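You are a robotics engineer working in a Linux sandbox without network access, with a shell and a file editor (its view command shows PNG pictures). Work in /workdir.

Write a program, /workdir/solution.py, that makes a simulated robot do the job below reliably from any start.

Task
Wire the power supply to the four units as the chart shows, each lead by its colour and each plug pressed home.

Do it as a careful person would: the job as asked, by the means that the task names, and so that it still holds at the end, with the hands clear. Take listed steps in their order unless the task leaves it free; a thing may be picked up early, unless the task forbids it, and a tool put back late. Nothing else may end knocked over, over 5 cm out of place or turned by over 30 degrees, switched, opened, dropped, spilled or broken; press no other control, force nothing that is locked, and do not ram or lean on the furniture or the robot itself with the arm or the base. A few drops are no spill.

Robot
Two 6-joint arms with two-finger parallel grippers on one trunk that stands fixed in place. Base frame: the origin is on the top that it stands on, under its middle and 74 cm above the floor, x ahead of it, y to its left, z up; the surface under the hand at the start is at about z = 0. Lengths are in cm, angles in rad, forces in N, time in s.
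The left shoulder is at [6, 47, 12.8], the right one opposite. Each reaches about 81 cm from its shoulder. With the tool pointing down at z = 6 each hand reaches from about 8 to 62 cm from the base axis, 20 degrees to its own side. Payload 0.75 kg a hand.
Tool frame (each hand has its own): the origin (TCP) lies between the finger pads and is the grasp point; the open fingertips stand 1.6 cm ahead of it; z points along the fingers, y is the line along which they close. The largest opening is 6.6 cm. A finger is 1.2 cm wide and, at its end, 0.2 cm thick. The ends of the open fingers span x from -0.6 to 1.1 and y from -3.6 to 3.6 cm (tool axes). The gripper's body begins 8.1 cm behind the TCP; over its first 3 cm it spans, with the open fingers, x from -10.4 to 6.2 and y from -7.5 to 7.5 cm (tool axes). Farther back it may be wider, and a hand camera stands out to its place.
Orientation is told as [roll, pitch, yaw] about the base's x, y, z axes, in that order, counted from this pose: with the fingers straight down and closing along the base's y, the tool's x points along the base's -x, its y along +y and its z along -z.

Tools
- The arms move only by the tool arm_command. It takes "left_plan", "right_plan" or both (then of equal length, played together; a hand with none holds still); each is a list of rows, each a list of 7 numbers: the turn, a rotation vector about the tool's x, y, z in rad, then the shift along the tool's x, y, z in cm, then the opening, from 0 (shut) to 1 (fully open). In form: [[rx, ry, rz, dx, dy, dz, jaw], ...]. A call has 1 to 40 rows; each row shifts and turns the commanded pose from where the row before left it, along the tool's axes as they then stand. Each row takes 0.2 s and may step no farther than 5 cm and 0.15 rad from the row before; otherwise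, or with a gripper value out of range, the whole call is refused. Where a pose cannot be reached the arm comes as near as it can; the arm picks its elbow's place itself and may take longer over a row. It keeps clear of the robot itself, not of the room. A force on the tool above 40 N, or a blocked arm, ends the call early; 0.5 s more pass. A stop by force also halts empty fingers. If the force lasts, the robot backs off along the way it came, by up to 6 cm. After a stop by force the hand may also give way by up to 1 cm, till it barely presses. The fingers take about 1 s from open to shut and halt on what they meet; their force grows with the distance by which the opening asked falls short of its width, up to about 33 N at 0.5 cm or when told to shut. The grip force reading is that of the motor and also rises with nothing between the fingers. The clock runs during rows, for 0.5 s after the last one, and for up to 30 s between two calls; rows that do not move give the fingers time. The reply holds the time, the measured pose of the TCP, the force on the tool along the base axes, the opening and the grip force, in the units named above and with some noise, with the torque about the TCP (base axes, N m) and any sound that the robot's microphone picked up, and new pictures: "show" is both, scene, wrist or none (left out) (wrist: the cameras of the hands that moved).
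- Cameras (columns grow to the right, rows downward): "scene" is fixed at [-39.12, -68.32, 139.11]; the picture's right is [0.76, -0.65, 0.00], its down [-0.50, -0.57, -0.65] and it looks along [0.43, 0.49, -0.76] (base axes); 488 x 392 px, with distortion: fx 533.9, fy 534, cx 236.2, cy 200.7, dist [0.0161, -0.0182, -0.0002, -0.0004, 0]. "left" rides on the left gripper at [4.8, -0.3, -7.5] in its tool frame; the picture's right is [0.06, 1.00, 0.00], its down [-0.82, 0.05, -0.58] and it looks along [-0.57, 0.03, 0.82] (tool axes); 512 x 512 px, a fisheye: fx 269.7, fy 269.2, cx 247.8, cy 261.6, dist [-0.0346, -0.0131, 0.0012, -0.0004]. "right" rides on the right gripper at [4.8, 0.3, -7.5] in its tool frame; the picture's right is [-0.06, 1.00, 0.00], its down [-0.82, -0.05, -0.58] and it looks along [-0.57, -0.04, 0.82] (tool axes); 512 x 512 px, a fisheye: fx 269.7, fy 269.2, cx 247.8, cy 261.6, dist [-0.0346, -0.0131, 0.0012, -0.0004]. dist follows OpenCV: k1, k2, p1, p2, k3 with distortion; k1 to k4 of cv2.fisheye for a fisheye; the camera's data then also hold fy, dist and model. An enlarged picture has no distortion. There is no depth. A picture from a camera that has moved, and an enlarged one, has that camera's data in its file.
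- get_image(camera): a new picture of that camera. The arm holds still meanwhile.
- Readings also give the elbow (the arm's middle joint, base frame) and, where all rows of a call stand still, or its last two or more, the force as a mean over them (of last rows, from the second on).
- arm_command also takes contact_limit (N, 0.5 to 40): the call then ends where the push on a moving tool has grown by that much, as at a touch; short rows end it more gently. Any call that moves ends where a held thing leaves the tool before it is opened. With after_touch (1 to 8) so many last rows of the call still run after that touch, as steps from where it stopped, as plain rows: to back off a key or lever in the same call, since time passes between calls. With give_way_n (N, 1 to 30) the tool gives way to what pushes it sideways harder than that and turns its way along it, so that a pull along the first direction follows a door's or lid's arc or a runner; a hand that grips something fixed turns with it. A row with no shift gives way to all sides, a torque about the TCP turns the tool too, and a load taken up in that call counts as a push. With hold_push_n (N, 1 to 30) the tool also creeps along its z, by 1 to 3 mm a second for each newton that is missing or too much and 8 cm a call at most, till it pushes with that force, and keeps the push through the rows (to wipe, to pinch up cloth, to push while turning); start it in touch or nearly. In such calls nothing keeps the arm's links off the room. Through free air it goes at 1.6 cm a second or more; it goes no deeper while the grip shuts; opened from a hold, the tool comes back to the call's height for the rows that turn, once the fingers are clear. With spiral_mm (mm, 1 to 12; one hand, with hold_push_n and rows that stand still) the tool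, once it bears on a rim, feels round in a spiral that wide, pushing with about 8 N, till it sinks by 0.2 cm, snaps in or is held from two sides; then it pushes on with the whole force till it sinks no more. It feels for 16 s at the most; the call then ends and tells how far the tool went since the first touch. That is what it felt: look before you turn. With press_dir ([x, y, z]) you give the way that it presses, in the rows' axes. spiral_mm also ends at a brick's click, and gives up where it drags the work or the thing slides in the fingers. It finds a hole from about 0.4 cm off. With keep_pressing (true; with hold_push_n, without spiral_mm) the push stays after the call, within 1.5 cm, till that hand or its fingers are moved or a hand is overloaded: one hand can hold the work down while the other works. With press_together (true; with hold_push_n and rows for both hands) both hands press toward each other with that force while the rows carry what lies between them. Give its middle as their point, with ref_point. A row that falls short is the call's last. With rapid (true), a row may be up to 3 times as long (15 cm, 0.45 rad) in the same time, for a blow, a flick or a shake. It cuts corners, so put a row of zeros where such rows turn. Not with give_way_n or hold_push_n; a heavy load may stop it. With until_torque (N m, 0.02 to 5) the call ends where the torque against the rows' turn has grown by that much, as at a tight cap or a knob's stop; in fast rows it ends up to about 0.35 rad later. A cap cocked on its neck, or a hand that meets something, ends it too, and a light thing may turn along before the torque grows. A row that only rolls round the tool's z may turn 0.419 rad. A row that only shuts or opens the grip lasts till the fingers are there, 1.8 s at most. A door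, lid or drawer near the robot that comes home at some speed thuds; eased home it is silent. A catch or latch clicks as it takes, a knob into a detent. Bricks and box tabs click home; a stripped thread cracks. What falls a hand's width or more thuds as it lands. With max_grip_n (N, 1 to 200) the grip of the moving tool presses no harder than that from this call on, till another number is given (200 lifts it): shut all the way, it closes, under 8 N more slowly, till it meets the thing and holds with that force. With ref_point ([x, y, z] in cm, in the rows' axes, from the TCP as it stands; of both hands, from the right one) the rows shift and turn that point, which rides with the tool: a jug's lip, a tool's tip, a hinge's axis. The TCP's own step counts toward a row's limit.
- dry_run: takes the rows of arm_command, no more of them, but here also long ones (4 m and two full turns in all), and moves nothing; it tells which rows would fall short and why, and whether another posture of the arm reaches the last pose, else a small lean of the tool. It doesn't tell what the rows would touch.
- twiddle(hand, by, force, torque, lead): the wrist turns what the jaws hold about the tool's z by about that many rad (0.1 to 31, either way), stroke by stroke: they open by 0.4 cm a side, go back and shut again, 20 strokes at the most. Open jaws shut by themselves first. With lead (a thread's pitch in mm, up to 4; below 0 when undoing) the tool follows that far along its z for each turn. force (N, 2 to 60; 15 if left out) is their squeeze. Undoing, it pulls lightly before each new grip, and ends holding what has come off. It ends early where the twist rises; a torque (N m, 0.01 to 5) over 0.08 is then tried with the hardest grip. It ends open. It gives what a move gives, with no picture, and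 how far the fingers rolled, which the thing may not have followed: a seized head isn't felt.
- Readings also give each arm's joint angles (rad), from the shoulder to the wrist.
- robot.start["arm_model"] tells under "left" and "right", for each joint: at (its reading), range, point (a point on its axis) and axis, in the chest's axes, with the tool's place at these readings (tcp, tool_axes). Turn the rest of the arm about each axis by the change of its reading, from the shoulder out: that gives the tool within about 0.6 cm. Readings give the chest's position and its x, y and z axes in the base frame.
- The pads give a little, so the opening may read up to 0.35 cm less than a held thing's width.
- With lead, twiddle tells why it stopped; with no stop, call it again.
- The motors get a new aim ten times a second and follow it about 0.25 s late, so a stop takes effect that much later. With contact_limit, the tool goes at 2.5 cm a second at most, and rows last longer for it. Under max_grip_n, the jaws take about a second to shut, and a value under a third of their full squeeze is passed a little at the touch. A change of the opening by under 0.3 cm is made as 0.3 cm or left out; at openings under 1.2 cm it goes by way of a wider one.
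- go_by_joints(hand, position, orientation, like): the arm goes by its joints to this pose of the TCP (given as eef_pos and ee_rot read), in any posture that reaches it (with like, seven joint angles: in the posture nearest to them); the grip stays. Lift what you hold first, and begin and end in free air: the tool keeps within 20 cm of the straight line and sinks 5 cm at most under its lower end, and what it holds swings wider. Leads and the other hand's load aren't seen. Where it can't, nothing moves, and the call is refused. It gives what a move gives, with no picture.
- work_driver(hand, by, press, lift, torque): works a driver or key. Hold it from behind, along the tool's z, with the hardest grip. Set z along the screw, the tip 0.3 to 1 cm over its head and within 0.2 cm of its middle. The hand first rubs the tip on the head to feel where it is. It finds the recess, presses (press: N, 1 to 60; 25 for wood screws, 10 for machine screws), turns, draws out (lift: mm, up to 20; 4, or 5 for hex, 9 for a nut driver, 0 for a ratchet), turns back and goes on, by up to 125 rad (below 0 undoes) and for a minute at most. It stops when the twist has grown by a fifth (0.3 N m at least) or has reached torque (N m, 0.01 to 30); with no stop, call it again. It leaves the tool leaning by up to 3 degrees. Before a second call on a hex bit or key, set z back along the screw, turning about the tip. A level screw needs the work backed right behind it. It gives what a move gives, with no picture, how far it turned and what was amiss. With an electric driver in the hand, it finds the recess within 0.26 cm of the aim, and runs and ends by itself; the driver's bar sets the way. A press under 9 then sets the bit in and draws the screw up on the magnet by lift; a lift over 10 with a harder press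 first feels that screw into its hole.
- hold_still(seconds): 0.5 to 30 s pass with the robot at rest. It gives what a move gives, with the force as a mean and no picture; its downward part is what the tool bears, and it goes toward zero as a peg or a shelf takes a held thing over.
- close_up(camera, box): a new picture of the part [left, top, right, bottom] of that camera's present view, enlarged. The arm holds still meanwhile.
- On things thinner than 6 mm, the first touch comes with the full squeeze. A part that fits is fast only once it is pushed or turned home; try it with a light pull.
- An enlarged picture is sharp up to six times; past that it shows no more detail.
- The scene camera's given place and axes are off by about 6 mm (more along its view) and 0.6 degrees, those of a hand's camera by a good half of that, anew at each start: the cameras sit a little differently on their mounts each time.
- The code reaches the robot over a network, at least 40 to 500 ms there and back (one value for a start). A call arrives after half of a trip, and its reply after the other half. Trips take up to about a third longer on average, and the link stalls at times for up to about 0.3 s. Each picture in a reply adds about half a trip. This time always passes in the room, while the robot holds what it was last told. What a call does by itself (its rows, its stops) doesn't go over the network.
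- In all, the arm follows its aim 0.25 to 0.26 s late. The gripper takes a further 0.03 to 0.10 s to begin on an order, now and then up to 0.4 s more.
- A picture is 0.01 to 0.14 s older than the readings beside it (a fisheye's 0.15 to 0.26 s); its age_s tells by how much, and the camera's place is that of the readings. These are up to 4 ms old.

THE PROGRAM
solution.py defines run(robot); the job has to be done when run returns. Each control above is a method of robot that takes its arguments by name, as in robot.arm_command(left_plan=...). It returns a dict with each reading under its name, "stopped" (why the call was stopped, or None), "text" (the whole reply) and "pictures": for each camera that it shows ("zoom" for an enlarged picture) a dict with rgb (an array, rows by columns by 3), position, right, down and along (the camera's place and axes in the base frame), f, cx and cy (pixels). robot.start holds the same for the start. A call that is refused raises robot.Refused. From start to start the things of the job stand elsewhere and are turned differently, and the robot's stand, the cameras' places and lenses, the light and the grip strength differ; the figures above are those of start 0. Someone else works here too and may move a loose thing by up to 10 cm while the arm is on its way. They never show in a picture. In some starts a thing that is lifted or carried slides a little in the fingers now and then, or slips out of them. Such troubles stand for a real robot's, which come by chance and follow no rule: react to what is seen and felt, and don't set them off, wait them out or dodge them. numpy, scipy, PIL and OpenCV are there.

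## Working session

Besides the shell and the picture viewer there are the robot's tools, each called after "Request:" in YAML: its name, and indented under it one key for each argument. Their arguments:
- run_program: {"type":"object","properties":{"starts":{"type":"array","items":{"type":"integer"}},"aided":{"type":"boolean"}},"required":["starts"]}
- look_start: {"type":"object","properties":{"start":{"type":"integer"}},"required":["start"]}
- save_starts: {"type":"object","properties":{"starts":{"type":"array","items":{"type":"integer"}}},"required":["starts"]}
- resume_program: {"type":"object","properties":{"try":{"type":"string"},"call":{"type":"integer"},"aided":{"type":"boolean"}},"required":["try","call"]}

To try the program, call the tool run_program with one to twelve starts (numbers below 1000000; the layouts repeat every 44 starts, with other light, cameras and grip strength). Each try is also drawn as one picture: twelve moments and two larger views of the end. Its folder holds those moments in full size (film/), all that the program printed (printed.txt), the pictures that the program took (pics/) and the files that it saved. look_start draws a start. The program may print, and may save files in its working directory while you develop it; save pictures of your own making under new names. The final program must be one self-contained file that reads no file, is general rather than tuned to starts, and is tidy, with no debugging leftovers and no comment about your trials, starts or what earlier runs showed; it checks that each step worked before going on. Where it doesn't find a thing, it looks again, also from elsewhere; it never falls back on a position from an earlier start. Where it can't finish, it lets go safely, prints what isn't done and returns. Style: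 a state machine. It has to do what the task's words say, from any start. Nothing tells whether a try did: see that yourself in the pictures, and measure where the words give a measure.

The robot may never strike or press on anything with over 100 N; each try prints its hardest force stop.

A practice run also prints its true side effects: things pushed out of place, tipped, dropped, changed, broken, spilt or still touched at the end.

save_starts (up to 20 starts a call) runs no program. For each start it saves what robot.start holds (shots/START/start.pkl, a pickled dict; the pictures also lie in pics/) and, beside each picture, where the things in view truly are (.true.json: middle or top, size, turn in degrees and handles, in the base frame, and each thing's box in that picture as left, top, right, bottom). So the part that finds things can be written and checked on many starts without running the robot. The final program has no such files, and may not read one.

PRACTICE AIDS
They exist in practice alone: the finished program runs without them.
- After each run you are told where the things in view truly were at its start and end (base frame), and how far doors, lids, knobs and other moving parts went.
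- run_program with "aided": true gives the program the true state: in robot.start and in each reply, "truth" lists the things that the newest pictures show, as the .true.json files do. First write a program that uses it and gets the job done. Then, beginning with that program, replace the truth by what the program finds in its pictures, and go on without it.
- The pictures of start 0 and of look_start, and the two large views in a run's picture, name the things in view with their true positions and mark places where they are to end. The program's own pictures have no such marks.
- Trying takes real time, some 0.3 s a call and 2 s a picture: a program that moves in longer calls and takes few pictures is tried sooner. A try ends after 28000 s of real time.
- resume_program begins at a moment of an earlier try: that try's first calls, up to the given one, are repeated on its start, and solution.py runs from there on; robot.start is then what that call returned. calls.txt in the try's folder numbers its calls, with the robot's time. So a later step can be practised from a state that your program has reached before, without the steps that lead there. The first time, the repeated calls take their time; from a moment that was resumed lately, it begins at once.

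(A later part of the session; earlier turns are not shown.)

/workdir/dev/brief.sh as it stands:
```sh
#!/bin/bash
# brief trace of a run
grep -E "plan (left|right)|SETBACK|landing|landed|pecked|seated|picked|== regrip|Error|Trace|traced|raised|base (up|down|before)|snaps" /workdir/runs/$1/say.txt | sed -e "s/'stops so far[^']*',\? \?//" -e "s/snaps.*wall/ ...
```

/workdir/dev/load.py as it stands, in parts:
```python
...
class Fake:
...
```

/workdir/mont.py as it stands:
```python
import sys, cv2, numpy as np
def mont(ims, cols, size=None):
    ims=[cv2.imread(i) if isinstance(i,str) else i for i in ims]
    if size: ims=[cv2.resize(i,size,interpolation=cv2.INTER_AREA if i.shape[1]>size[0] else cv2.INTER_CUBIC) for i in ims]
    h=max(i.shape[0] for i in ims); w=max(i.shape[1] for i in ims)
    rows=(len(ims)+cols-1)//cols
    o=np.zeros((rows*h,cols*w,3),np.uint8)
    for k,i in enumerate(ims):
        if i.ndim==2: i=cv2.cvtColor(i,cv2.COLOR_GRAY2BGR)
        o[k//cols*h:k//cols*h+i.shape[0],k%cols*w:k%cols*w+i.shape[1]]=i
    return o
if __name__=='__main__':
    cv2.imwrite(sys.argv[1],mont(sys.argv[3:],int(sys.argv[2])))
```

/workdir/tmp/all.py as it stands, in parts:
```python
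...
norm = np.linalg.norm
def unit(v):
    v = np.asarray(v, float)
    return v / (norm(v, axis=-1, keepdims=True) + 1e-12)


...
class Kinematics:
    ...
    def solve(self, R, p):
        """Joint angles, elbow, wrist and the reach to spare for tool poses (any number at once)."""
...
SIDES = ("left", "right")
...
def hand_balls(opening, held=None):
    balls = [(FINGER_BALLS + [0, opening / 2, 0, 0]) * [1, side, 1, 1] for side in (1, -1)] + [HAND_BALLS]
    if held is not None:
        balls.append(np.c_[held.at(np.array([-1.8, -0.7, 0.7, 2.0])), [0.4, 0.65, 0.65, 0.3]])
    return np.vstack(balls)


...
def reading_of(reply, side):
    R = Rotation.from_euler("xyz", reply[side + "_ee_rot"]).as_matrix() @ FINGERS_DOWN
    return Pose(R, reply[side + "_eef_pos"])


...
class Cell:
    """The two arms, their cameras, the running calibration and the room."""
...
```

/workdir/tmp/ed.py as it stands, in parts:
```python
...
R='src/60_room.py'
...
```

View /workdir/runs/022_start15/film.png

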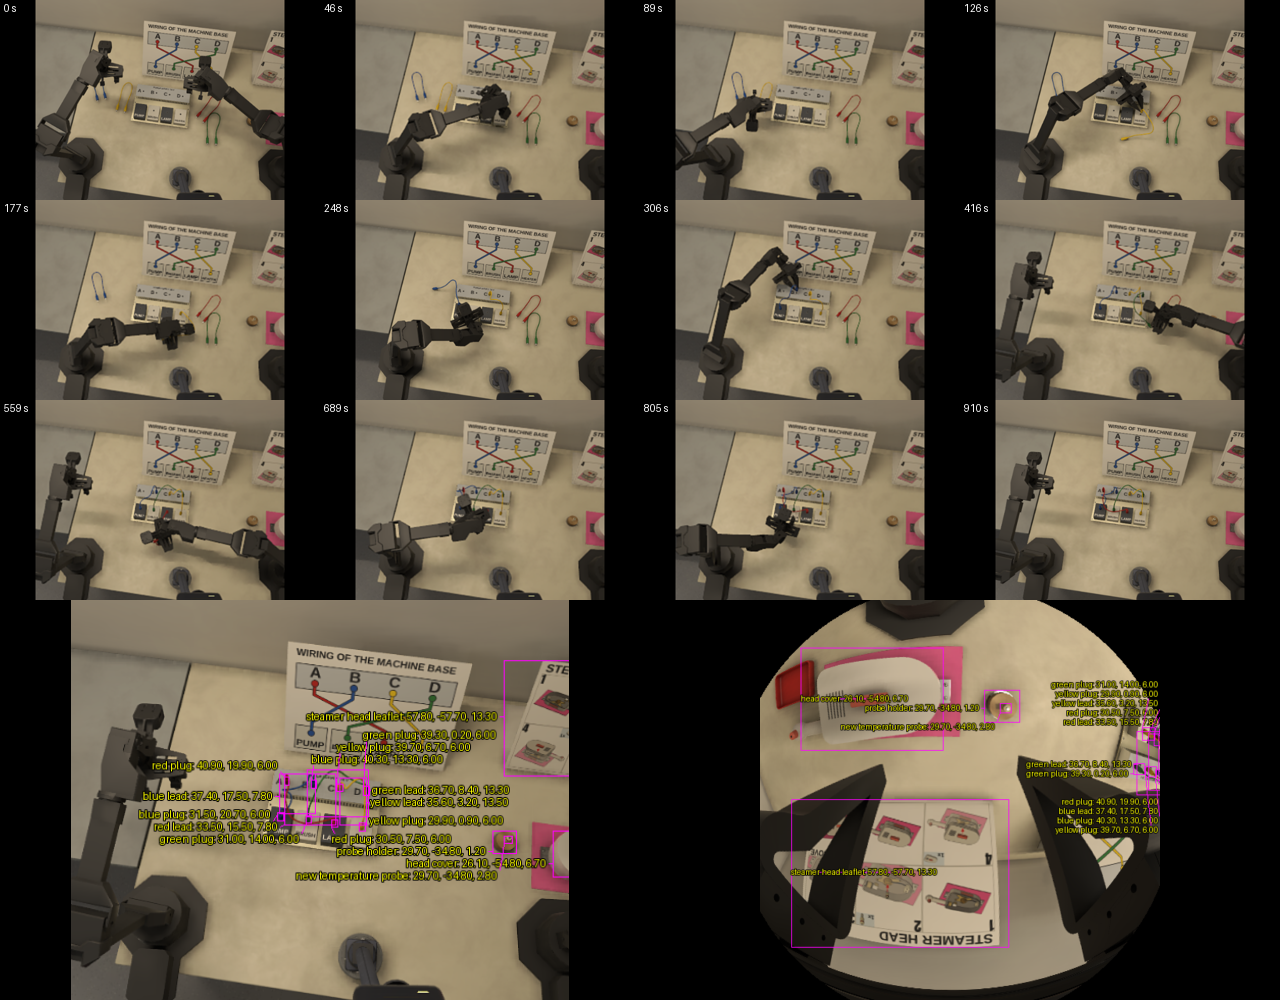

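```bash
cd /workdir && dev/brief.sh 022_start1 200 | awk 'NR>=1' | cut -c1-200 | head -120
```

```text
[40]   traced 3333333333333333333333333333 under 0 foot -6.6
[44] plan left 52 cost 6.7 yellow [20.76 38.66  0.75] HEATER  
[55]   picked 1.15 [0.09 0.05 1.26] ax[ 0.83 -0.    0.55] s0.97
[60]   landing [13.76 11.55  0.64] ax[-0.87  0.5   0.  ] s0.00
[61]    landed [([31.2, 13.8, 2.3], -84.0, 0)] TRUE [28.2, 3.7, 9.7] y-59 t3 [14.6, 10.3, 1.3] y41 t59
[71]   pecked 0.61
[83]   seated HEATER [28.36  2.89  5.94] ax[ 0.13  0.08 -0.99] s0.97 gap 0.01 dist 16 TRUE [28.0, 3.5, 6.0] y-59 t0 [14.7, 10.2, 1.1] y35 t65
[87] plan left 52 cost 2.6 yellow [15.16  9.84  1.18] C  
[104]   picked 1.15 [0.04 0.   0.98] ax[ 0.78 -0.    0.62] s0.97
[118]   pecked 0.45
[130]   seated C [37.23 10.25  5.88] ax[ 0.02  0.16 -0.99] s0.97 gap -0.05 dist 16 TRUE [28.1, 3.5, 6.0] y-59 t0 [36.7, 11.0, 6.0] y22 t0
[134] plan left 64 cost 7.0 blue [12.15 30.99  0.59] PUMP  
[145]   picked 1.15 [0.05 0.02 1.13] ax[ 0.93 -0.    0.37] s0.95
[149]   landing [32.46 38.7   0.64] ax[0.34 0.94 0.  ] s0.00
[150]    landed [([31.2, 13.8, 2.3], -84.0, 0)] TRUE [26.2, 23.2, 9.8] y141 t2 [25.8, 34.1, 0.8] y-92 t85
[161]   pecked 0.42
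[175]   seated PUMP [26.68 22.78  6.06] ax[-0.03 -0.04 -1.  ] s0.97 gap 0.11 dist 24 TRUE [26.0, 23.2, 6.0] y144 t0 [25.8, 34.1, 0.7] y-104 t90
[179] plan left 58 cost 9.6 blue [26.44 33.63  0.74] B  
[186] !! SETBACK pick the left arm was stopped ["left hand out of reach, approached as far as the arm can: row 1 (row 1: the arm would meet the robot's body; short by 0.8 cm and 0.017 rad)"]
[195] plan left 58 cost 9.7 blue [26.44 33.61  0.71] B  
[198] !! SETBACK pick the left arm was stopped ["left hand out of reach, approached as far as the arm can: row 3 (row 3: the arm would meet the robot's body; short by 0.8 cm and 0.017 rad)"]
[207] plan left 58 cost 9.5 blue [26.47 33.57  0.66] B  
[212] !! SETBACK pick the left arm was stopped ["left hand out of reach, approached as far as the arm can: row 2 (row 2: the arm would meet the robot's body; short by 0.7 cm and 0.0 rad)"]
[227]   traced 3333333333333332222222111101 under 0 foot 1.8
[227] plan left -90 cost 6.9 blue [26.44 33.6   0.66] [31.31 40.12  0.64] overhang 4.3 
[245] plan left 52 cost 4.0 blue [29.36 35.73  0.74] B  
[248] !! SETBACK pick the left arm was stopped ["left hand out of reach, approached as far as the arm can: row 2 (row 2: the arm would meet the robot's body; short by 1.5 cm and 0.017 rad)"]
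[257] plan left 52 cost 4.0 blue [29.45 35.72  0.72] B  
[260] !! SETBACK pick the left arm was stopped ["left hand out of reach, approached as far as the arm can: row 2 (row 2: the arm would meet the robot's body; short by 1.3 cm and 0.017 rad)"]
[270] plan right -90 cost 5.0 green [ 28.7  -17.03   0.44] [ 13.39 -12.81   0.64]  
[284]   picked 1.15 [-0.11 -0.03  0.98] ax[-1.   -0.   -0.02] s0.94
[294] plan right 52 cost 8.7 green [ 13.45 -12.85   0.6 ] D  
[305]   picked 1.12 [ 0.08 -0.09  1.27] ax[0.82 0.   0.57] s0.96
[309]   landing [24.73 -7.07  0.64] ax[-0.77 -0.64  0.  ] s0.00
[310]    landed [([31.2, 13.8, 2.3], -84.0, 0)] TRUE [37.0, 4.3, 10.1] y-154 t1 [23.3, -1.8, 1.4] y-4 t56
[320]   pecked 0.88
[331]   seated D [37.73  4.05  6.02] ax[ 0.05 -0.1  -0.99] s0.97 gap 0.09 dist 17 TRUE [37.4, 4.5, 6.0] y-155 t0 [23.3, -1.8, 1.4] y-3 t56
[335] plan left 52 cost 5.3 green [23.61 -2.13  1.51] BRUSH  
[347]   picked 1.15 [0.12 0.06 1.12] ax[ 0.85 -0.01  0.52] s0.96
[360]   pecked 0.46
[372]   seated BRUSH [27.19 16.22  5.96] ax[ 0.04 -0.   -1.  ] s0.97 gap 0.02 dist 16 TRUE [37.4, 4.5, 6.0] y-154 t0 [26.7, 16.6, 6.0] y-78 t0
[377] plan right 52 cost 9.4 red [33.91 -7.87  0.64] LAMP  
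[388]   picked 1.15 [0.25 0.18 1.25] ax[ 0.83 -0.    0.55] s0.97
[392]   landing [33.65 -6.31  0.64] ax[ 0.34 -0.94  0.  ] s0.00
[393]    landed [([31.2, 13.8, 2.3], -84.0, 0)] TRUE [35.4, -1.0, 1.7] y-1 t44 [27.4, 9.6, 10.5] y123 t2
[405]   pecked 0.38
[419]   seated LAMP [27.93  9.68  5.91] ax[-0.05  0.06 -1.  ] s0.97 gap -0.04 dist 25 TRUE [35.4, -1.0, 1.7] y-3 t44 [27.4, 10.1, 6.0] y124 t0
[424] plan right 70 cost 28.3 red [35.76 -1.37  1.68] [33.02 -9.55  0.64]  
[435]   picked 1.15 [0.01 0.06 1.45] ax[0.9  0.   0.43] s0.93
[445] plan right -90 cost 6.4 red [ 32.32 -10.31   1.  ] [32.99 -9.56  0.64]  
[456]   picked 1.15 [-0.    0.19  1.04] ax[-1.    0.   -0.09] s0.97
[466] plan left 64 cost 6.1 red [32.4  -9.45  1.1 ] A  
[470] !! SETBACK pick the left arm was stopped ['left hand out of reach, approached as far as the arm can: row 4 (row 4: the arm is stretched; short by 0.6 cm and 0.017 rad)']
[475] !! SETBACK recover the left arm was stopped ['left hand out of reach, approached as far as the arm can: row 2 (row 2: the arm is stretched; short by 0.6 cm and 0.0 rad)']
[480] !! SETBACK recover the left arm was stopped ['left hand out of reach, approached as far as the arm can: row 2 (row 2: the arm is stretched; short by 0.8 cm and 0.0 rad)']
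[485] !! SETBACK recover the left arm was stopped ['left hand out of reach, approached as far as the arm can: row 2 (row 2: the arm is stretched; short by 1.0 cm and 0.0 rad)']
[490] !! SETBACK recover the left arm was stopped ['left hand out of reach, approached as far as the arm can: row 1 (row 1: the arm is stretched; short by 0.8 cm and 0.0 rad)']
[496] plan left 64 cost 6.3 red [32.51 -9.47  0.79] A  
[519]   picked 1.15 [ 0.   -0.12  1.  ] ax[0.91 0.   0.41] s0.97
[532]   pecked 0.42
[545]   seated A [35.97 23.65  5.94] ax[ 0.04  0.06 -1.  ] s0.97 gap -0.00 dist 25 TRUE [35.3, 24.1, 6.0] y139 t1 [27.4, 10.1, 6.0] y123 t0
[549] plan left 44 cost 4.9 blue [29.5  35.81  0.68] B  
[550] !! SETBACK pick the left arm was stopped ["left hand out of reach, approached as far as the arm can: row 19 (row 19: the arm would meet the robot's body; short by 0.5 cm and 0.0 rad)"]
[564]   traced 3333333333333333333333333333 under 0 foot 1.5
[564] plan left -105 cost 7.0 blue [29.41 35.76  0.67] [31.29 40.19  0.64] overhang 3.3 
[588]   traced 3333333333333333333333322222 under 0 foot 1.5
[588] plan left 70 cost 8.0 blue [29.69 36.16  0.69] [31.27 40.19  0.64] overhang 7.3 
[612]   traced 3333333333333222111112223333 under 0 foot 1.1
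[612] plan left -90 cost 6.6 blue [28.6  36.79  0.55] [31.25 40.19  0.64] overhang 3.3 
[619] !! SETBACK pinch_cord the left arm was stopped ['stopped in row 1 (left hand): the force on the tool passed its limit at 40 N (the readings are from after the stop); the commanded pose is now th
[633]   traced 3333333333333322222222222222 under 0 foot 1.1
[633] plan left 105 cost 6.9 blue [28.53 36.84  0.69] [31.25 40.18  0.64] overhang 4.3 
[640] !! SETBACK pinch_cord the left arm was stopped ['stopped in row 1 (left hand): the force on the tool passed its limit at 53 N (the readings are from after the stop); the commanded pose is now th
[654]   traced 3333333333333211111222222222 under 0 foot 1.4
[654] plan left 90 cost 6.6 blue [28.2  37.35  0.69] [31.21 40.19  0.64] overhang 3.3 
[661] !! SETBACK pinch_cord the left arm was stopped ['stopped in row 1 (left hand): the force on the tool passed its limit at 52 N (the readings are from after the stop); the commanded pose is now th
[669] plan left 58 cost 9.1 blue [27.63 38.07  0.45] B  
[680]   picked 1.15 [ 0.03 -0.2   1.31] ax[ 0.87 -0.    0.49] s0.96
[683] !! SETBACK insert the blue plug has turned too far in the fingers []
[701]   traced 3333333333333333323222222222 under 0 foot 0.7
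[701] plan left -90 cost 7.0 blue [28.41 36.78  0.78] [31.28 40.18  0.64] overhang 5.3 
[718]   seated PUMP [26.53 22.77  5.8 ] ax[ 0.03  0.03 -1.  ] s0.97 gap -0.15 dist 24 TRUE [26.0, 23.2, 6.0] y144 t1 [28.8, 37.1, 0.7] y100 t90
[720]   seated A [35.9  23.77  6.07] ax[ 0.01 -0.07 -1.  ] s0.92 gap 0.13 dist 22 TRUE [35.3, 24.1, 6.0] y138 t1 [27.4, 10.1, 6.0] y124 t1
[722]   seated BRUSH [27.12 16.06  5.75] ax[ 0.03  0.13 -0.99] s0.97 gap -0.19 dist 29 TRUE [37.4, 4.5, 6.0] y-153 t0 [26.7, 16.6, 6.0] y-78 t1
[725]   seated C [37.04 10.47  5.83] ax[ 0.03  0.05 -1.  ] s0.97 gap -0.11 dist 24 TRUE [28.0, 3.5, 6.0] y-61 t0 [36.6, 11.0, 6.0] y20 t2
[727]   seated LAMP [27.75  9.74  6.04] ax[-0.01 -0.02 -1.  ] s0.96 gap 0.09 dist 27 TRUE [35.3, 24.1, 6.0] y138 t1 [27.4, 10.1, 6.0] y124 t1
[729]   seated D [37.7   3.79  5.73] ax[-0.    0.13 -0.99] s0.97 gap -0.20 dist 29 TRUE [37.4, 4.5, 6.0] y-153 t0 [26.7, 16.6, 6.0] y-78 t1
[732]   seated HEATER [28.56  3.01  5.9 ] ax[-0.05  0.09 -1.  ] s0.97 gap -0.04 dist 24 TRUE [28.0, 3.5, 6.0] y-61 t0 [36.6, 11.0, 6.0] y20 t2
[733] wall 4103
```

```bash
cd /workdir && grep -h "SETBACK" runs/022_*/say.txt | sed -e "s/'stops so far[^']*',\? \?//" | cut -c1-60 | sed 's/^\[[0-9]*\] //' | sed -E 's/(red|green|blue|yellow)/X/; s/(left|right)/S/g' | sort | uniq -c | sort -rn; for s in 3 6 7 8 10 13 16; do echo == $s; grep -h "SETBACK.*stopped" runs/022_start$s/say.txt | sed -e "s/'stops so far[^']*',\? \?//" -e 's/hand out of reach, approached as far as the arm can//' -e 's/(the readings are from after the stop); the commanded pose is now the//' | cut -c1-230; done
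```

```text
     13 !! SETBACK recover the S arm was stopped ['S h
     13 !! SETBACK check_cord the X cord is caught behind a 
     11 !! SETBACK find_plugs the S arm was stopped ['stopp
      9 !! SETBACK pick the S arm was stopped ["S hand o
      8 !! SETBACK pick the X plug lies too close to some
      8 !! SETBACK pick the X plug is not where it was []
      7 !! SETBACK pick the X plug lies too close to someth
      6 !! SETBACK pick the X plug lies too close to somethi
      6 !! SETBACK pick the X plug keeps moving away []
      6 !! SETBACK pick the S arm was stopped ['stopped in 
      5 !! SETBACK recover the S arm was stopped ['S han
      5 !! SETBACK pick the X plug lies too close to somet
      4 !! SETBACK pinch_cord the S arm was stopped ['stopp
      4 !! SETBACK pinch_cord the S arm was stopped ["S 
      4 !! SETBACK pick the S arm was stopped ["S hand ou
      4 !! SETBACK find_plugs no loose X plug is to be see
      3 !! SETBACK relay the S arm has no free way []
      3 !! SETBACK regrip the plug in socket C is not to be se
      3 !! SETBACK regrip the fingers missed the plug in socke
      2 !! SETBACK insert the X plug has turned too far in
      1 !! SETBACK release the S arm was stopped ['stopped
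      1 !! SETBACK plan_tug the X plug is not where it wa
      1 !! SETBACK pick the X plug is not where it was ['hea
      1 !! SETBACK pick the S arm was stopped ['S hand o
      1 !! SETBACK insert the X plug has turned too far in t
      1 !! SETBACK insert the X plug has turned too far in 
      1 !! SETBACK insert the S arm was stopped ['stopped in
      1 !! SETBACK insert the S arm was stopped ['S ha
      1 !! SETBACK carry the X plug cannot be seated as it i
      1 !! SETBACK carry the X plug cannot be seated as i
      1 !! SETBACK carry the S arm was stopped ['heard: thu
      1 !! SETBACK carry the S arm was stopped ['heard: th
      1 !! SETBACK carry the S arm has no free way []
== 3
[176] !! SETBACK find_plugs the left arm was stopped ['stopped in row 4 (left hand): the force on the tool passed its limit at 40 N  measured one']
[422] !! SETBACK carry the left arm was stopped ['heard: thud', 'stopped in row 8 (left hand): the held thing left the tool; the commanded pose is now the measured one']
== 6
[136] !! SETBACK pick the left arm was stopped ['stopped in row 1 (left hand): the force on the tool passed its limit at 48 N  measured one']
[192] !! SETBACK pick the left arm was stopped ['stopped in row 1 (left hand): the force on the tool passed its limit at 48 N  measured one']
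[245] !! SETBACK pick the left arm was stopped ['stopped in row 1 (left hand): the force on the tool passed its limit at 49 N  measured one']
[439] !! SETBACK release the right arm was stopped ['stopped in row 1 (right hand): the force on the tool passed its limit at 40 N  measured one']
== 7
[68] !! SETBACK pick the left arm was stopped ["left : row 15 (row 15: the arm would meet the robot's body; short by 0.9 cm and 0.0 rad)"]
[78] !! SETBACK pick the left arm was stopped ["left : row 11 (row 11: the arm would meet the robot's body; short by 0.5 cm and 0.105 rad)"]
[88] !! SETBACK pick the left arm was stopped ["left : row 17 (row 17: the arm would meet the robot's body; short by 1.8 cm and 0.0 rad)"]
[590] !! SETBACK carry the right arm was stopped ['heard: thud', 'stopped in row 6 (right hand): the held thing left the tool; the commanded pose is now the measured one']
[666] !! SETBACK find_plugs the left arm was stopped ['stopped in row 5 (left hand): the force on the tool passed its limit at 40 N  measured one']
[668] !! SETBACK find_plugs the left arm was stopped ['stopped in row 6 (left hand): the force on the tool passed its limit at 40 N  measured one']
[670] !! SETBACK find_plugs the left arm was stopped ['stopped in row 5 (left hand): the force on the tool passed its limit at 40 N  measured one']
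[672] !! SETBACK find_plugs the left arm was stopped ['stopped in row 5 (left hand): the force on the tool passed its limit at 40 N  measured one']
[674] !! SETBACK find_plugs the left arm was stopped ['stopped in row 5 (left hand): the force on the tool passed its limit at 40 N  measured one']
[676] !! SETBACK find_plugs the left arm was stopped ['stopped in row 5 (left hand): the force on the tool passed its limit at 40 N  measured one']
[678] !! SETBACK find_plugs the left arm was stopped ['stopped in row 5 (left hand): the force on the tool passed its limit at 40 N  measured one']
[680] !! SETBACK find_plugs the left arm was stopped ['stopped in row 5 (left hand): the force on the tool passed its limit at 40 N  measured one']
[682] !! SETBACK find_plugs the left arm was stopped ['stopped in row 5 (left hand): the force on the tool passed its limit at 40 N  measured one']
[684] !! SETBACK find_plugs the left arm was stopped ['stopped in row 6 (left hand): the force on the tool passed its limit at 40 N  measured one']
== 8
[95] !! SETBACK pick the left arm was stopped ["left : row 2 (row 2: the arm would meet the robot's body; short by 0.7 cm and 0.0 rad)"]
[108] !! SETBACK pick the left arm was stopped ["left : row 2 (row 2: the arm would meet the robot's body; short by 0.8 cm and 0.017 rad)"]
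[122] !! SETBACK pick the left arm was stopped ["left : row 1 (row 1: the arm would meet the robot's body; short by 0.3 cm and 0.0 rad)"]
[135] !! SETBACK pick the left arm was stopped ["left : row 2 (row 2: the arm would meet the robot's body; short by 1.0 cm and 0.017 rad)"]
[165] !! SETBACK pick the left arm was stopped ['stopped in row 1 (left hand): the force on the tool passed its limit at 43 N  measured one']
[189] !! SETBACK pick the left arm was stopped ['stopped in row 1 (left hand): the force on the tool passed its limit at 44 N  measured one']
[204] !! SETBACK pinch_cord the left arm was stopped ["left : row 15 (row 15: the arm would meet the robot's body; short by 1.6 cm and 0.0 rad)", ]
[270] !! SETBACK pick the left arm was stopped ['stopped in row 1 (left hand): the force on the tool passed its limit at 40 N  measured one']
[289] !! SETBACK pinch_cord the left arm was stopped ["left : row 1 (row 1: the arm would meet the robot's body; short by 1.4 cm and 0.0 rad)", ]
[677] !! SETBACK pinch_cord the left arm was stopped ["left : row 1 (row 1: the arm would meet the robot's body; short by 0.4 cm and 0.0 rad)", ]
[696] !! SETBACK pinch_cord the left arm was stopped ["left : row 1 (row 1: the arm would meet the robot's body; short by 1.0 cm and 0.0 rad)", ]
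[718] !! SETBACK pinch_cord the left arm was stopped ['stopped in row 1 (left hand): the force on the tool passed its limit at 40 N  measured one']
== 10
[733] !! SETBACK recover the left arm was stopped ['left : row 1 (row 1: the arm is stretched; short by 0.6 cm and 0.0 rad)']
== 13
[292] !! SETBACK recover the right arm was stopped ['right : row 2 (row 2: joint 5 at its end (1 is at the shoulder); short by 1.7 cm and 0.0 rad)']
[297] !! SETBACK recover the right arm was stopped ['right : row 1 (row 1: joint 5 at its end (1 is at the shoulder); short by 0.6 cm and 0.0 rad)']
[302] !! SETBACK recover the right arm was stopped ['right : row 2 (row 2: joint 5 at its end (1 is at the shoulder); short by 0.9 cm and 0.0 rad)']
[307] !! SETBACK recover the right arm was stopped ['right : row 1 (row 1: joint 5 at its end (1 is at the shoulder); short by 0.6 cm and 0.0 rad)']
[312] !! SETBACK recover the right arm was stopped ['right : row 2 (row 2: joint 5 at its end (1 is at the shoulder); short by 1.7 cm and 0.0 rad)']
[317] !! SETBACK recover the right arm was stopped ['right : row 1 (row 1: joint 5 at its end (1 is at the shoulder); short by 0.4 cm and 0.0 rad)']
[322] !! SETBACK recover the right arm was stopped ['right : row 2 (row 2: joint 5 at its end (1 is at the shoulder); short by 1.0 cm and 0.0 rad)']
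[327] !! SETBACK recover the right arm was stopped ['right : row 2 (row 2: joint 5 at its end (1 is at the shoulder); short by 1.4 cm and 0.0 rad)']
[332] !! SETBACK recover the right arm was stopped ['right : row 2 (row 2: joint 5 at its end (1 is at the shoulder); short by 1.9 cm and 0.0 rad)']
[337] !! SETBACK recover the right arm was stopped ['right : row 1 (row 1: joint 5 at its end (1 is at the shoulder); short by 0.4 cm and 0.0 rad)']
== 16
[68] !! SETBACK insert the left arm was stopped ['stopped in row 2 (left hand): the held thing left the tool; the commanded pose is now the measured one']
[502] !! SETBACK insert the right arm was stopped ['right : row 1 (row 1: the arm is stretched; short by 0.3 cm and 0.0 rad)']
[504] !! SETBACK recover the right arm was stopped ['right : row 1 (row 1: the arm is stretched; short by 0.8 cm and 0.0 rad)']
[506] !! SETBACK recover the right arm was stopped ['right : row 1 (row 1: the arm is stretched; short by 0.8 cm and 0.0 rad)']
[512] !! SETBACK recover the right arm was stopped ['right : row 1 (row 1: the arm is stretched; short by 0.8 cm and 0.0 rad)']
```

```bash
cd /workdir && cat src/50_kinematics.py src/55_calibration.py; cat dev/load.py dev/rows.py dev/pics.py dev/edit.py
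```

```text
# ---------------------------------------------------------------- arm kinematics

JOINTS = [0, 1, 3, 4, 5, 6]
JOINT_YIELD = np.array([15.0, 3.4, 3.4, 13.0, 11.0, 100.0]) * 1e-5  # rad per N cm


class Kinematics:
    """Six joints: waist, shoulder, elbow and a wrist whose three axes meet."""

    def __init__(self, model, chest):
        self.at = np.array(model["at"])[JOINTS]
        self.low, self.high = np.array(model["range"])[JOINTS].T
        self.points = chest(np.array(model["point"])[JOINTS])
        self.axes = unit(np.array(model["axis"])[JOINTS] @ chest.R.T)
        self.tool = chest @ Pose(Rotation.from_matrix(np.array(model["tool_axes"]).T).as_matrix(), model["tcp"])
        self.shoulder, elbow, wrist = self.points[[1, 2, 4]]
        self.upper, self.fore = norm(elbow - self.shoulder), norm(wrist - elbow)
        self.hand = norm(self.tool.p - wrist)
        self.sense = np.sign(self.axes[0, 2])
        self.zero = np.zeros(6)
        self.zero = wrapped(self.at - self.solve(self.tool.R, self.tool.p)[0])

    def forward(self, q):
        """The tool's pose, and the joints' points and axes."""
        chain, points, axes = Pose(), [], []
        for angle, point, axis in zip(q - self.at, self.points, self.axes):
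            points.append(chain(point))
            axes.append(chain.R @ axis)
            R = turn(axis * angle)
            chain = chain @ Pose(R, point - R @ point)
        return chain @ self.tool, np.array(points), np.array(axes)

    def give(self, q, force):
        """The shift and turn by which the commanded pose has to lead the tool for it to press with that force."""
        tool, points, axes = self.forward(q)
        jacobian = np.c_[np.cross(axes, tool.p - points), axes].T
        return jacobian @ (JOINT_YIELD * (force @ jacobian[:3]))

    def solve(self, R, p):
        """Joint angles, elbow, wrist and the reach to spare for tool poses (any number at once)."""
        z = R[..., 2]
        wrist = p - self.hand * z
        d = wrist - self.shoulder
        heading, span = np.arctan2(d[..., 1], d[..., 0]), norm(d, axis=-1)
        rise = np.arcsin(d[..., 2] / span) + np.arccos(
            np.clip((self.upper ** 2 + span ** 2 - self.fore ** 2) / (2 * self.upper * span), -1, 1))
        out = level(heading)
        side = np.cross(UP, out)
        elbow = self.shoulder + self.upper * (np.cos(rise)[..., None] * out + np.sin(rise)[..., None] * UP)
        fore = unit(wrist - elbow)
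        dip = np.arctan2(-fore[..., 2], np.sum(fore * out, axis=-1))
        hinge = unit(np.cross(fore, z))
        roll = np.arctan2(np.sum(np.cross(side, hinge) * fore, axis=-1), np.sum(side * hinge, axis=-1))
        y = R[..., 1]
        spin = np.arctan2(np.sum(np.cross(hinge, y) * z, axis=-1), np.sum(hinge * y, axis=-1))
        q = np.stack([self.sense * heading, -rise, dip + rise, self.sense * roll, angle_between(fore, z),
                      self.sense * spin], axis=-1)
        return wrapped(q + self.zero), elbow, wrist, self.upper + self.fore - span


# ---------------------------------------------------------------- self-calibration

SIDES = ("left", "right")
ARM_SPREAD = np.r_[rad([1.2, 1.0, 1.0, 2.5, 2.0, 2.5]), 0.35, 0.35, 0.6, rad([0.4] * 3)]
SIGHT_NOISE = np.r_[[0.05] * 3, rad([0.2] * 3)]


class Calibration:
    """Kalman filter over each arm's joint offsets and camera mount, and the machine base's x, y and turn."""

    def __init__(self, kinematics, mounts):
        self.kinematics, self.mounts = kinematics, mounts
        self.x = np.zeros(27)
        self.cov = np.diag(np.r_[ARM_SPREAD, ARM_SPREAD, 1, 1, 1] ** 2)

    @staticmethod
    def _block(side):
        return np.arange(12) + 12 * SIDES.index(side)

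    def offsets(self, side):
        return self.x[self._block(side)[:6]]

    def base(self, x=None):
        x = self.x if x is None else x
        return Pose(turn(UP * x[26]), [x[24], x[25], 0.0])

    def mount(self, side, x=None):
        return self.mounts[side].nudged((self.x if x is None else x)[self._block(side)[6:]])

    def tool(self, side, read, q, x=None):
        """Where the tool truly is when it reads as read, at joint angles q."""
        kinematics, offsets = self.kinematics[side], (self.x if x is None else x)[self._block(side)[:6]]
        return kinematics.forward(q + offsets)[0] @ kinematics.forward(q)[0].inverse() @ read

    def place_base(self, pose, spread):
        self.x[24:] = pose.p[0], pose.p[1], np.arctan2(pose.R[1, 0], pose.R[0, 0])
        self.cov[24:], self.cov[:, 24:] = 0, 0
        self.cov[24:, 24:] = np.diag([spread, spread, spread / 20]) ** 2

    def expect(self, side, read, q):
        """The hand camera's pose in the base's frame, its derivative by the state, and its covariance."""
        def camera(x):
            return self.base(x).inverse() @ self.tool(side, read, q, x) @ self.mount(side, x)

        expected, slope = camera(self.x), np.zeros((6, 27))
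        for k in np.r_[self._block(side), 24:27]:
            slope[:, k] = expected.offset_to(camera(self.x + 1e-4 * np.eye(27)[k])) / 1e-4
        return expected, slope, slope @ self.cov @ slope.T + np.diag(SIGHT_NOISE ** 2)

    def doubt(self, side, pose=None):
        """How unsure the camera's place on the hand is, or would be after a sighting from that tool pose."""
        cov = self.cov
        if pose is not None:
            _, slope, spread = self.expect(side, pose, self.kinematics[side].solve(pose.R, pose.p)[0])
            cov = cov - cov @ slope.T @ np.linalg.solve(spread, slope @ cov)
        return np.sqrt(np.diag(cov)[self._block(side)[6:9]].sum())

    def observe(self, side, read, q, camera, cov):
        """Takes in a sighting of the base. Returns False, and learns nothing, if it does not fit."""
        self.cov[24:, 24:] += np.diag([0.02, 0.02, 0.001]) ** 2
        expected, slope, spread = self.expect(side, read, q)
        surprise, weight = expected.offset_to(camera), np.linalg.inv(spread + cov)
        if surprise @ weight @ surprise > 45:
            return False
        gain = self.cov @ slope.T @ weight
        self.x += gain @ surprise
        self.cov = self.cov - gain @ slope @ self.cov
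        self.cov = (self.cov + self.cov.T) / 2
        return True
import glob,pickle,sys,json,time
sys.path.insert(0,'/workdir')
exec(compile(''.join(open(f).read() for f in sorted(glob.glob('/workdir/src/*.py'))),'/workdir/tmp/all.py','exec'))
open('/workdir/tmp/all.py','w').write(''.join(open(f).read() for f in sorted(glob.glob('/workdir/src/*.py'))))
from mont import mont
np.set_printoptions(precision=2,suppress=True,linewidth=170)
def read_pose(r,h): return Pose(Rotation.from_euler('xyz',r[h+'_ee_rot']).as_matrix()@FINGERS_DOWN,r[h+'_eef_pos'])
def truth(rep,name): return [t for t in rep.get('truth',[]) if t['name']==name]
def base_pose(t): return Pose(turn(UP*rad(t['yaw'])),[*t['centre'][:2],0])
def load_run(f):
    d=pickle.load(open(f'/workdir/runs/{f}/log.pkl','rb'))
    def unpack(r):
        r=dict(r); r['pictures']={c:dict(p,rgb=cv2.imdecode(p['rgb'],1) if p['rgb'].ndim<3 else p['rgb']) for c,p in r.get('pictures',{}).items()}; return r
    if isinstance(d,tuple): return unpack(d[0]),[(n,kw,unpack(r)) for n,kw,r in d[1]]
    return unpack(d[0][1]),[(t,{},unpack(r)) for t,r in d[1:]]
class Fake:
    def __init__(s,start): s.start=start
def draw_plug(view,plug,im=None,colour=None):
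    im=view.rgb[...,::-1].copy() if im is None else im
    if colour: im[np.abs(view.colour_depth(colour))<.5]=(255,0,255)
    pts,_,tr=plug_outline(plug.centre[None],plug.axis[None],view.pose.p)
    for p,t,s in zip(view.pixels(pts[0]),tr[0],view.shows(pts[0])): cv2.circle(im,tuple(np.round(p*16).astype(int).tolist()),20,(0,255,0) if t and s else (0,0,255),-1,cv2.LINE_AA,4)
    for a in (PIN_TIP,RELIEF_END): cv2.circle(im,tuple(np.round(view.pixels(plug.at(a))*16).astype(int).tolist()),30,(255,255,0),-1,cv2.LINE_AA,4)
    return im
def replay_views(f,cell,side='left',learn=True):
    """views of a logged run: list of (index, view, truth, tool)"""
    first,log=load_run(f); out=[]; a=cell.arms[side]; last=None
    for i,(n,kw,r) in enumerate(log):
        if side+'_eef_pos' in r: cell.reply=r
        for c,p in r['pictures'].items():
            if c==side:
                v=cell._hand_view(a,p); v.marks=cell._sight_base(a,v); last=v
            elif c=='zoom' and kw.get('camera')==side:
                v=View(p,cell.calibration.mount(side),a.opening(),last.light); v.pose=last.pose; v.marks=last.marks
            else: continue
            out.append((i+1,v,r.get('truth',[]),a.tool()))
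    return out
_RUNS={}
def at_calls(run,idx):
    """cell as calibrated before these calls, and their views"""
    if run not in _RUNS: _RUNS[run]=(pickle.load(open(f'/workdir/runs/{run}/log.pkl','rb')),pickle.load(open(f'/workdir/runs/{run}/snaps.pkl','rb')))
    (first,log),snaps=_RUNS[run]
    un=lambda r:dict(r,pictures={c:dict(p,rgb=cv2.imdecode(p['rgb'],1)) for c,p in r['pictures'].items()})
    cell=Cell(Fake(un(first))); s=([s for s in snaps if s['calls']<=idx[0]] or snaps[:1])[-1]
    cell.calibration.x,cell.calibration.cov=s['x'].copy(),s['cov'].copy(); cell.room.chart=Pose(*s['chart']); cell.room.seated.update(s['seated'])
    for c,v in s['loose'].items(): cell.room.loose[c]=[Plug(*p) for p in v]
    views=[]
    for i in idx:
        r=un(log[i-1][2]); cell.reply=next(x[2] for x in log[i-1::-1] if 'left_eef_pos' in x[2])
        (c,p),=r['pictures'].items(); a=cell.arms[c]; v=cell._hand_view(a,p); v.marks=cell._sight_base(a,v); views.append(v)
    return cell,views,r.get('truth',[])
def finds(run):
    """(colour, [look call indices]) of each look_round in find_plugs"""
    import re; out=[]; state=None; cur=[]
    for l in open(f'/workdir/runs/{run}/say.txt'):
        m=re.match(r'\[(\d+)\] (.*)',l)
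        if not m: continue
        if m[2].startswith('== '): state=m[2].split()[1:3]; cur=[]
        elif m[2].startswith('look') and state[0]=='find_plugs': cur.append(int(m[1]))
        elif m[2].startswith('  note') and cur: out.append((state[1],cur)); cur=[]
    return out
# python dev/rows.py run first last : commanded path of these calls
exec(open('/workdir/dev/load.py').read())
first,d=pickle.load(open(f'/workdir/runs/{sys.argv[1]}/log.pkl','rb'))
for i in range(int(sys.argv[2]),int(sys.argv[3])+1):
    n,kw,r=d[i-1]; prev=next(x[2] for x in d[i-2::-1] if 'left_eef_pos' in x[2])
    side=next((s for s in SIDES if s+'_plan' in kw),None)
    print(i,n,side,{k:v for k,v in kw.items() if not k.endswith('_plan')})
    if side:
        p=reading_of(prev,side)
        for k,row in enumerate(kw[side+'_plan']):
            p=p@Pose(turn(row[:3]),row[3:6])
            if k%int(sys.argv[4] if len(sys.argv)>4 else 1)==0 or k==len(kw[side+'_plan'])-1: print('    ',k+1,p.p,'z',p.R[:,2],'x',p.R[:,0])
    if 'left_eef_pos' in r:
        for s in ([side] if side else SIDES): print('  ->',s,r[s+'_eef_pos'],'F',r[s+'_contact_force'],'M',r[s+'_moment'],'q',r[s+'_joint angles'],r['stopped'])
# python dev/pics.py run cols size idx...   -> tmp/m.png of the pictures of these calls (1-based)
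exec(open('/workdir/dev/load.py').read())
d=pickle.load(open(f'/workdir/runs/{sys.argv[1]}/log.pkl','rb'))[1]; ims=[]
for i in map(int,sys.argv[4:]):
    for c,p in d[i-1][2]['pictures'].items():
        im=cv2.imdecode(p['rgb'],1)[...,::-1].copy(); im=cv2.resize(im,(int(sys.argv[3]),)*2,interpolation=cv2.INTER_AREA)
        cv2.putText(im,f'{i} {c}',(4,16),0,.55,(255,255,255),2); ims.append(im)
cols=int(sys.argv[2])
while len(ims)%cols: ims.append(0*ims[0])
cv2.imwrite('/workdir/tmp/m.png',np.vstack([np.hstack(ims[i:i+cols]) for i in range(0,len(ims),cols)]))
def sub(path, old, new):
    path='/workdir/'+path; s=open(path).read(); assert s.count(old)==1,(path,old[:60],s.count(old)); open(path,'w').write(s.replace(old,new))
def between(path, start, end, new):
    """replace from start up to (not including) end"""
    path='/workdir/'+path; s=open(path).read(); assert s.count(start)==1,(path,start,s.count(start))
    i=s.index(start); j=len(s) if end is None else s.index(end,i+1); open(path,'w').write(s[:i]+new+s[j:])
```

```bash
cd /workdir && cat > tmp/t2.py <<'EOF'
exec(open('/workdir/dev/load.py').read())
for run in sorted(glob.glob('/workdir/runs/02[12]_*')):
    first,d=pickle.load(open(run+'/log.pkl','rb'))
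    un=lambda r:dict(r,pictures={c:dict(p,rgb=cv2.imdecode(p['rgb'],1)) for c,p in r['pictures'].items()})
    cell=Cell(Fake(un(first)))
    for i,(n,kw,r) in enumerate(d):
        if "robot's body" in r['text']:
            side=next((s for s in SIDES if s+'_plan' in kw),None); k=cell.calibration.kinematics[side]
            p=reading_of(r,side); q,el,wr,sp=k.solve(p.R,p.p)
            b=hand_balls(r[side+'_opening']); c=p(b[:,:3]); rad_=norm(c[:,:2]-k.shoulder[:2],axis=1)-b[:,3]; j=rad_.argmin()
            u=unit(el-k.shoulder); t=np.clip((c-k.shoulder)@u,0,k.upper); du=norm(c-k.shoulder-t[:,None]*u,axis=1)-b[:,3]
            print(run[-11:],i+1,side,'p',p.p,'z',p.R[:,2],'q',q,'span %.1f'%norm(wr-k.shoulder),'rad %.1f z %.1f'%(rad_[j],c[j,2]),b[j],'upper %.1f'%du.min(),'wr',wr)
print(k.low,k.high,k.upper,k.fore,k.hand,k.shoulder)
EOF
python tmp/t2.py
```

```text
/021_start8 139 left p [ 1.35 29.13  6.78] z [ 0.65 -0.3  -0.7 ] q [ 2.55 -0.14  2.57 -0.69  1.29 -0.91] span 22.7 rad 10.5 z 12.3 [-2.2  -6.3  -8.25  1.35] upper 10.5 wr [-11.66  35.05  20.73]
/021_start8 142 left p [ 1.41 29.34  6.84] z [ 0.66 -0.29 -0.69] q [ 2.55 -0.14  2.57 -0.69  1.3  -0.92] span 22.7 rad 10.4 z 12.4 [-2.2  -6.3  -8.25  1.35] upper 10.4 wr [-11.78  35.2   20.65]
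/021_start8 143 left p [ 1.41 29.36  6.84] z [ 0.66 -0.29 -0.69] q [ 2.55 -0.14  2.57 -0.68  1.3  -0.93] span 22.7 rad 10.3 z 12.4 [-2.2  -6.3  -8.25  1.35] upper 10.4 wr [-11.73  35.23  20.68]
/021_start8 145 left p [ 1.37 29.38  6.84] z [ 0.66 -0.29 -0.69] q [ 2.56 -0.14  2.57 -0.68  1.3  -0.92] span 22.7 rad 10.4 z 12.4 [-2.2  -6.3  -8.25  1.35] upper 10.4 wr [-11.79  35.24  20.67]
/021_start8 148 left p [ 1.27 29.39  6.8 ] z [ 0.66 -0.29 -0.7 ] q [ 2.56 -0.14  2.57 -0.68  1.3  -0.92] span 22.8 rad 10.4 z 12.4 [-2.2  -6.3  -8.25  1.35] upper 10.4 wr [-11.85  35.2   20.69]
/021_start8 151 left p [ 1.17 29.33  6.84] z [ 0.66 -0.29 -0.69] q [ 2.56 -0.14  2.56 -0.68  1.3  -0.92] span 22.9 rad 10.5 z 12.4 [-2.2  -6.3  -8.25  1.35] upper 10.5 wr [-11.97  35.16  20.7 ]
/021_start8 154 left p [ 1.04 29.41  6.83] z [ 0.66 -0.3  -0.69] q [ 2.57 -0.13  2.56 -0.68  1.3  -0.91] span 22.9 rad 10.5 z 12.4 [-2.2  -6.3  -8.25  1.35] upper 10.5 wr [-12.12  35.32  20.64]
/021_start8 155 left p [ 1.04 29.44  6.85] z [ 0.66 -0.3  -0.69] q [ 2.57 -0.13  2.56 -0.68  1.3  -0.91] span 22.9 rad 10.5 z 12.4 [-2.2  -6.3  -8.25  1.35] upper 10.5 wr [-12.12  35.35  20.66]
/021_start8 157 left p [ 1.03 29.48  6.84] z [ 0.66 -0.29 -0.69] q [ 2.57 -0.14  2.56 -0.68  1.3  -0.91] span 22.9 rad 10.5 z 12.4 [-2.2  -6.3  -8.25  1.35] upper 10.5 wr [-12.12  35.34  20.68]
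/021_start8 158 left p [ 1.02 29.5   6.85] z [ 0.66 -0.29 -0.69] q [ 2.57 -0.14  2.56 -0.68  1.31 -0.9 ] span 22.9 rad 10.5 z 12.4 [-2.2  -6.3  -8.25  1.35] upper 10.5 wr [-12.14  35.37  20.68]
/021_start8 160 left p [ 0.99 29.49  6.81] z [ 0.66 -0.29 -0.69] q [ 2.57 -0.14  2.56 -0.68  1.3  -0.9 ] span 22.9 rad 10.5 z 12.4 [-2.2  -6.3  -8.25  1.35] upper 10.5 wr [-12.13  35.38  20.67]
/021_start8 161 left p [ 0.98 29.5   6.81] z [ 0.66 -0.3  -0.69] q [ 2.57 -0.14  2.56 -0.68  1.3  -0.9 ] span 22.9 rad 10.5 z 12.3 [-2.2  -6.3  -8.25  1.35] upper 10.5 wr [-12.13  35.43  20.66]
/021_start8 163 left p [ 0.99 29.54  6.81] z [ 0.66 -0.29 -0.69] q [ 2.57 -0.14  2.56 -0.67  1.3  -0.9 ] span 22.9 rad 10.5 z 12.3 [-2.2  -6.3  -8.25  1.35] upper 10.5 wr [-12.13  35.39  20.68]
/021_start8 164 left p [ 0.95 29.52  6.76] z [ 0.65 -0.29 -0.7 ] q [ 2.57 -0.14  2.56 -0.67  1.3  -0.9 ] span 22.9 rad 10.5 z 12.3 [-2.2  -6.3  -8.25  1.35] upper 10.5 wr [-12.12  35.39  20.68]
/021_start8 166 left p [ 0.95 29.52  6.76] z [ 0.65 -0.29 -0.7 ] q [ 2.57 -0.14  2.56 -0.67  1.3  -0.9 ] span 22.9 rad 10.5 z 12.3 [-2.2  -6.3  -8.25  1.35] upper 10.5 wr [-12.12  35.39  20.68]
/021_start8 167 left p [ 0.91 29.54  6.77] z [ 0.65 -0.29 -0.7 ] q [ 2.57 -0.14  2.56 -0.67  1.3  -0.9 ] span 22.9 rad 10.5 z 12.3 [-2.2  -6.3  -8.25  1.35] upper 10.5 wr [-12.14  35.43  20.7 ]
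/021_start8 169 left p [ 0.91 29.54  6.77] z [ 0.65 -0.29 -0.7 ] q [ 2.57 -0.14  2.56 -0.67  1.3  -0.9 ] span 22.9 rad 10.5 z 12.3 [-2.2  -6.3  -8.25  1.35] upper 10.5 wr [-12.14  35.43  20.7 ]
/021_start8 170 left p [ 0.93 29.54  6.7 ] z [ 0.66 -0.29 -0.7 ] q [ 2.57 -0.13  2.56 -0.67  1.3  -0.9 ] span 22.9 rad 10.5 z 12.2 [-2.2  -6.3  -8.25  1.35] upper 10.5 wr [-12.16  35.4   20.6 ]
/021_start8 172 left p [ 1.03 29.66  6.79] z [ 0.66 -0.29 -0.69] q [ 2.58 -0.13  2.56 -0.67  1.31 -0.89] span 22.9 rad 10.5 z 12.3 [-2.2  -6.3  -8.25  1.35] upper 10.5 wr [-12.21  35.45  20.58]
/021_start8 173 left p [ 1.03 29.66  6.8 ] z [ 0.66 -0.29 -0.69] q [ 2.58 -0.13  2.56 -0.67  1.31 -0.89] span 22.9 rad 10.5 z 12.3 [-2.2  -6.3  -8.25  1.35] upper 10.5 wr [-12.22  35.45  20.58]
/022_start1 186 left p [25.72 33.74  3.48] z [ 0.52  0.14 -0.84] q [ 1.04 -0.22  2.67 -0.88  0.74 -1.72] span 20.0 rad 10.6 z 10.5 [ -9.2  -0.8 -13.    1.9] upper 10.8 wr [15.36 31.04 20.34]
/022_start1 198 left p [23.43 33.52  6.04] z [ 0.6  0.1 -0.8] q [ 1.23 -0.35  2.7  -0.88  0.89 -1.62] span 18.9 rad 9.4 z 11.7 [ -9.2  -0.8 -13.    1.9] upper 9.5 wr [11.54 31.43 21.95]
/022_start1 212 left p [25.28 33.64  4.11] z [ 0.54  0.14 -0.83] q [ 1.08 -0.24  2.67 -0.88  0.78 -1.71] span 19.9 rad 10.4 z 10.8 [ -9.2  -0.8 -13.    1.9] upper 10.6 wr [14.55 30.89 20.73]
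/022_start1 248 left p [24.89 36.32  7.36] z [ 0.63  0.06 -0.77] q [ 1.08 -0.52  2.78 -0.92  0.83 -1.39] span 16.7 rad 9.4 z 22.8 [  0.   0. -20.   4.] upper 9.6 wr [12.31 35.16 22.83]
/022_start1 260 left p [25.29 36.25  7.03] z [ 0.62  0.06 -0.78] q [ 1.05 -0.5   2.77 -0.93  0.79 -1.39] span 16.9 rad 9.7 z 22.6 [  0.   0. -20.   4.] upper 9.9 wr [12.82 35.09 22.59]
/022_start1 550 left p [24.04 35.99  9.52] z [ 0.75  0.06 -0.66] q [ 1.32 -0.56  2.8  -1.03  1.04 -1.13] span 16.1 rad 8.7 z 22.8 [  0.   0. -20.   4.] upper 9.9 wr [ 9.15 34.73 22.78]
/022_start7 68 left p [17.06 35.67  8.07] z [-0.45 -0.2  -0.87] q [ 0.35 -0.28  2.49  0.36  1.34  0.57] span 24.9 rad 10.8 z 15.8 [ 1.4   6.3  -8.25  1.35] upper 11.0 wr [26.1  39.62 25.44]
/022_start7 78 left p [16.38 35.44  8.09] z [-0.41 -0.09 -0.91] q [ 0.49 -0.32  2.49  0.28  1.32  0.45] span 24.9 rad 11.5 z 15.8 [ 1.4   6.3  -8.25  1.35] upper 11.7 wr [24.58 37.19 26.22]
/022_start7 88 left p [17.48 36.31  8.39] z [-0.56 -0.23 -0.8 ] q [ 0.27 -0.19  2.45  0.38  1.43  0.48] span 26.1 rad 11.8 z 15.8 [ 1.4   6.3  -8.25  1.35] upper 11.8 wr [28.58 40.82 24.37]
/022_start8 95 left p [19.7  51.93  3.77] z [-0.36  0.28 -0.89] q [ 0.03 -0.18  2.57 -0.3   1.17 -0.45] span 22.7 rad 10.6 z 11.7 [ 1.4  -6.3  -8.25  1.35] upper 10.7 wr [26.94 46.36 21.53]
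/022_start8 108 left p [19.5  52.1   3.25] z [-0.39  0.3  -0.87] q [ 0.04 -0.14  2.57 -0.31  1.17 -0.42] span 22.8 rad 10.7 z 11.1 [ 1.4  -6.3  -8.25  1.35] upper 10.8 wr [27.32 46.08 20.61]
/022_start8 122 left p [19.95 47.37  2.77] z [-0.23 -0.51 -0.83] q [-0.52 -0.1   2.58  0.37  1.17  0.86] span 22.3 rad 9.1 z 11.9 [ 1.4   6.3  -8.25  1.35] upper 9.2 wr [24.48 57.5  19.38]
/022_start8 135 left p [19.55 51.94  3.85] z [-0.37  0.28 -0.88] q [ 0.03 -0.18  2.57 -0.3   1.18 -0.46] span 22.7 rad 10.5 z 11.9 [ 1.4  -6.3  -8.25  1.35] upper 10.6 wr [26.97 46.31 21.52]
/022_start8 204 left p [19.58 49.25 10.57] z [ 0.01 -0.02 -1.  ] q [-0.19 -0.71  2.58  0.02  1.26  0.61] span 22.3 rad 8.5 z 18.7 [ 1.4   6.3  -8.25  1.35] upper 10.1 wr [19.3  49.63 30.54]
/022_start8 289 left p [20.5  50.44  3.54] z [-0.17 -0.35 -0.92] q [-0.52 -0.2   2.57  0.24  1.12  0.42] span 22.7 rad 11.4 z 11.6 [ 1.4   6.3  -8.25  1.35] upper 11.4 wr [23.97 57.36 21.95]
/022_start8 677 left p [21.86 50.31  1.85] z [ 0.02 -0.02 -1.  ] q [-0.24 -0.37  2.72  0.04  0.78 -0.59] span 18.3 rad 10.7 z 9.7 [ 4.9   0.   -8.    1.45] upper 11.1 wr [21.44 50.81 21.81]
/022_start8 696 left p [19.98 51.37  5.31] z [-0.15 -0.32 -0.94] q [-0.56 -0.29  2.56  0.21  1.19 -2.72] span 23.0 rad 9.2 z 19.0 [ -9.   -0.8 -11.3   1.9] upper 9.7 wr [22.98 57.76 23.99]
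[-3.05 -1.82  0.03 -3.05 -1.83 -3.05] [3.05 1.22 3.11 3.05 2.2  3.05] 30.587134550330152 29.999149987958 19.971935309328444 [ 5.98 47.   12.79]
```

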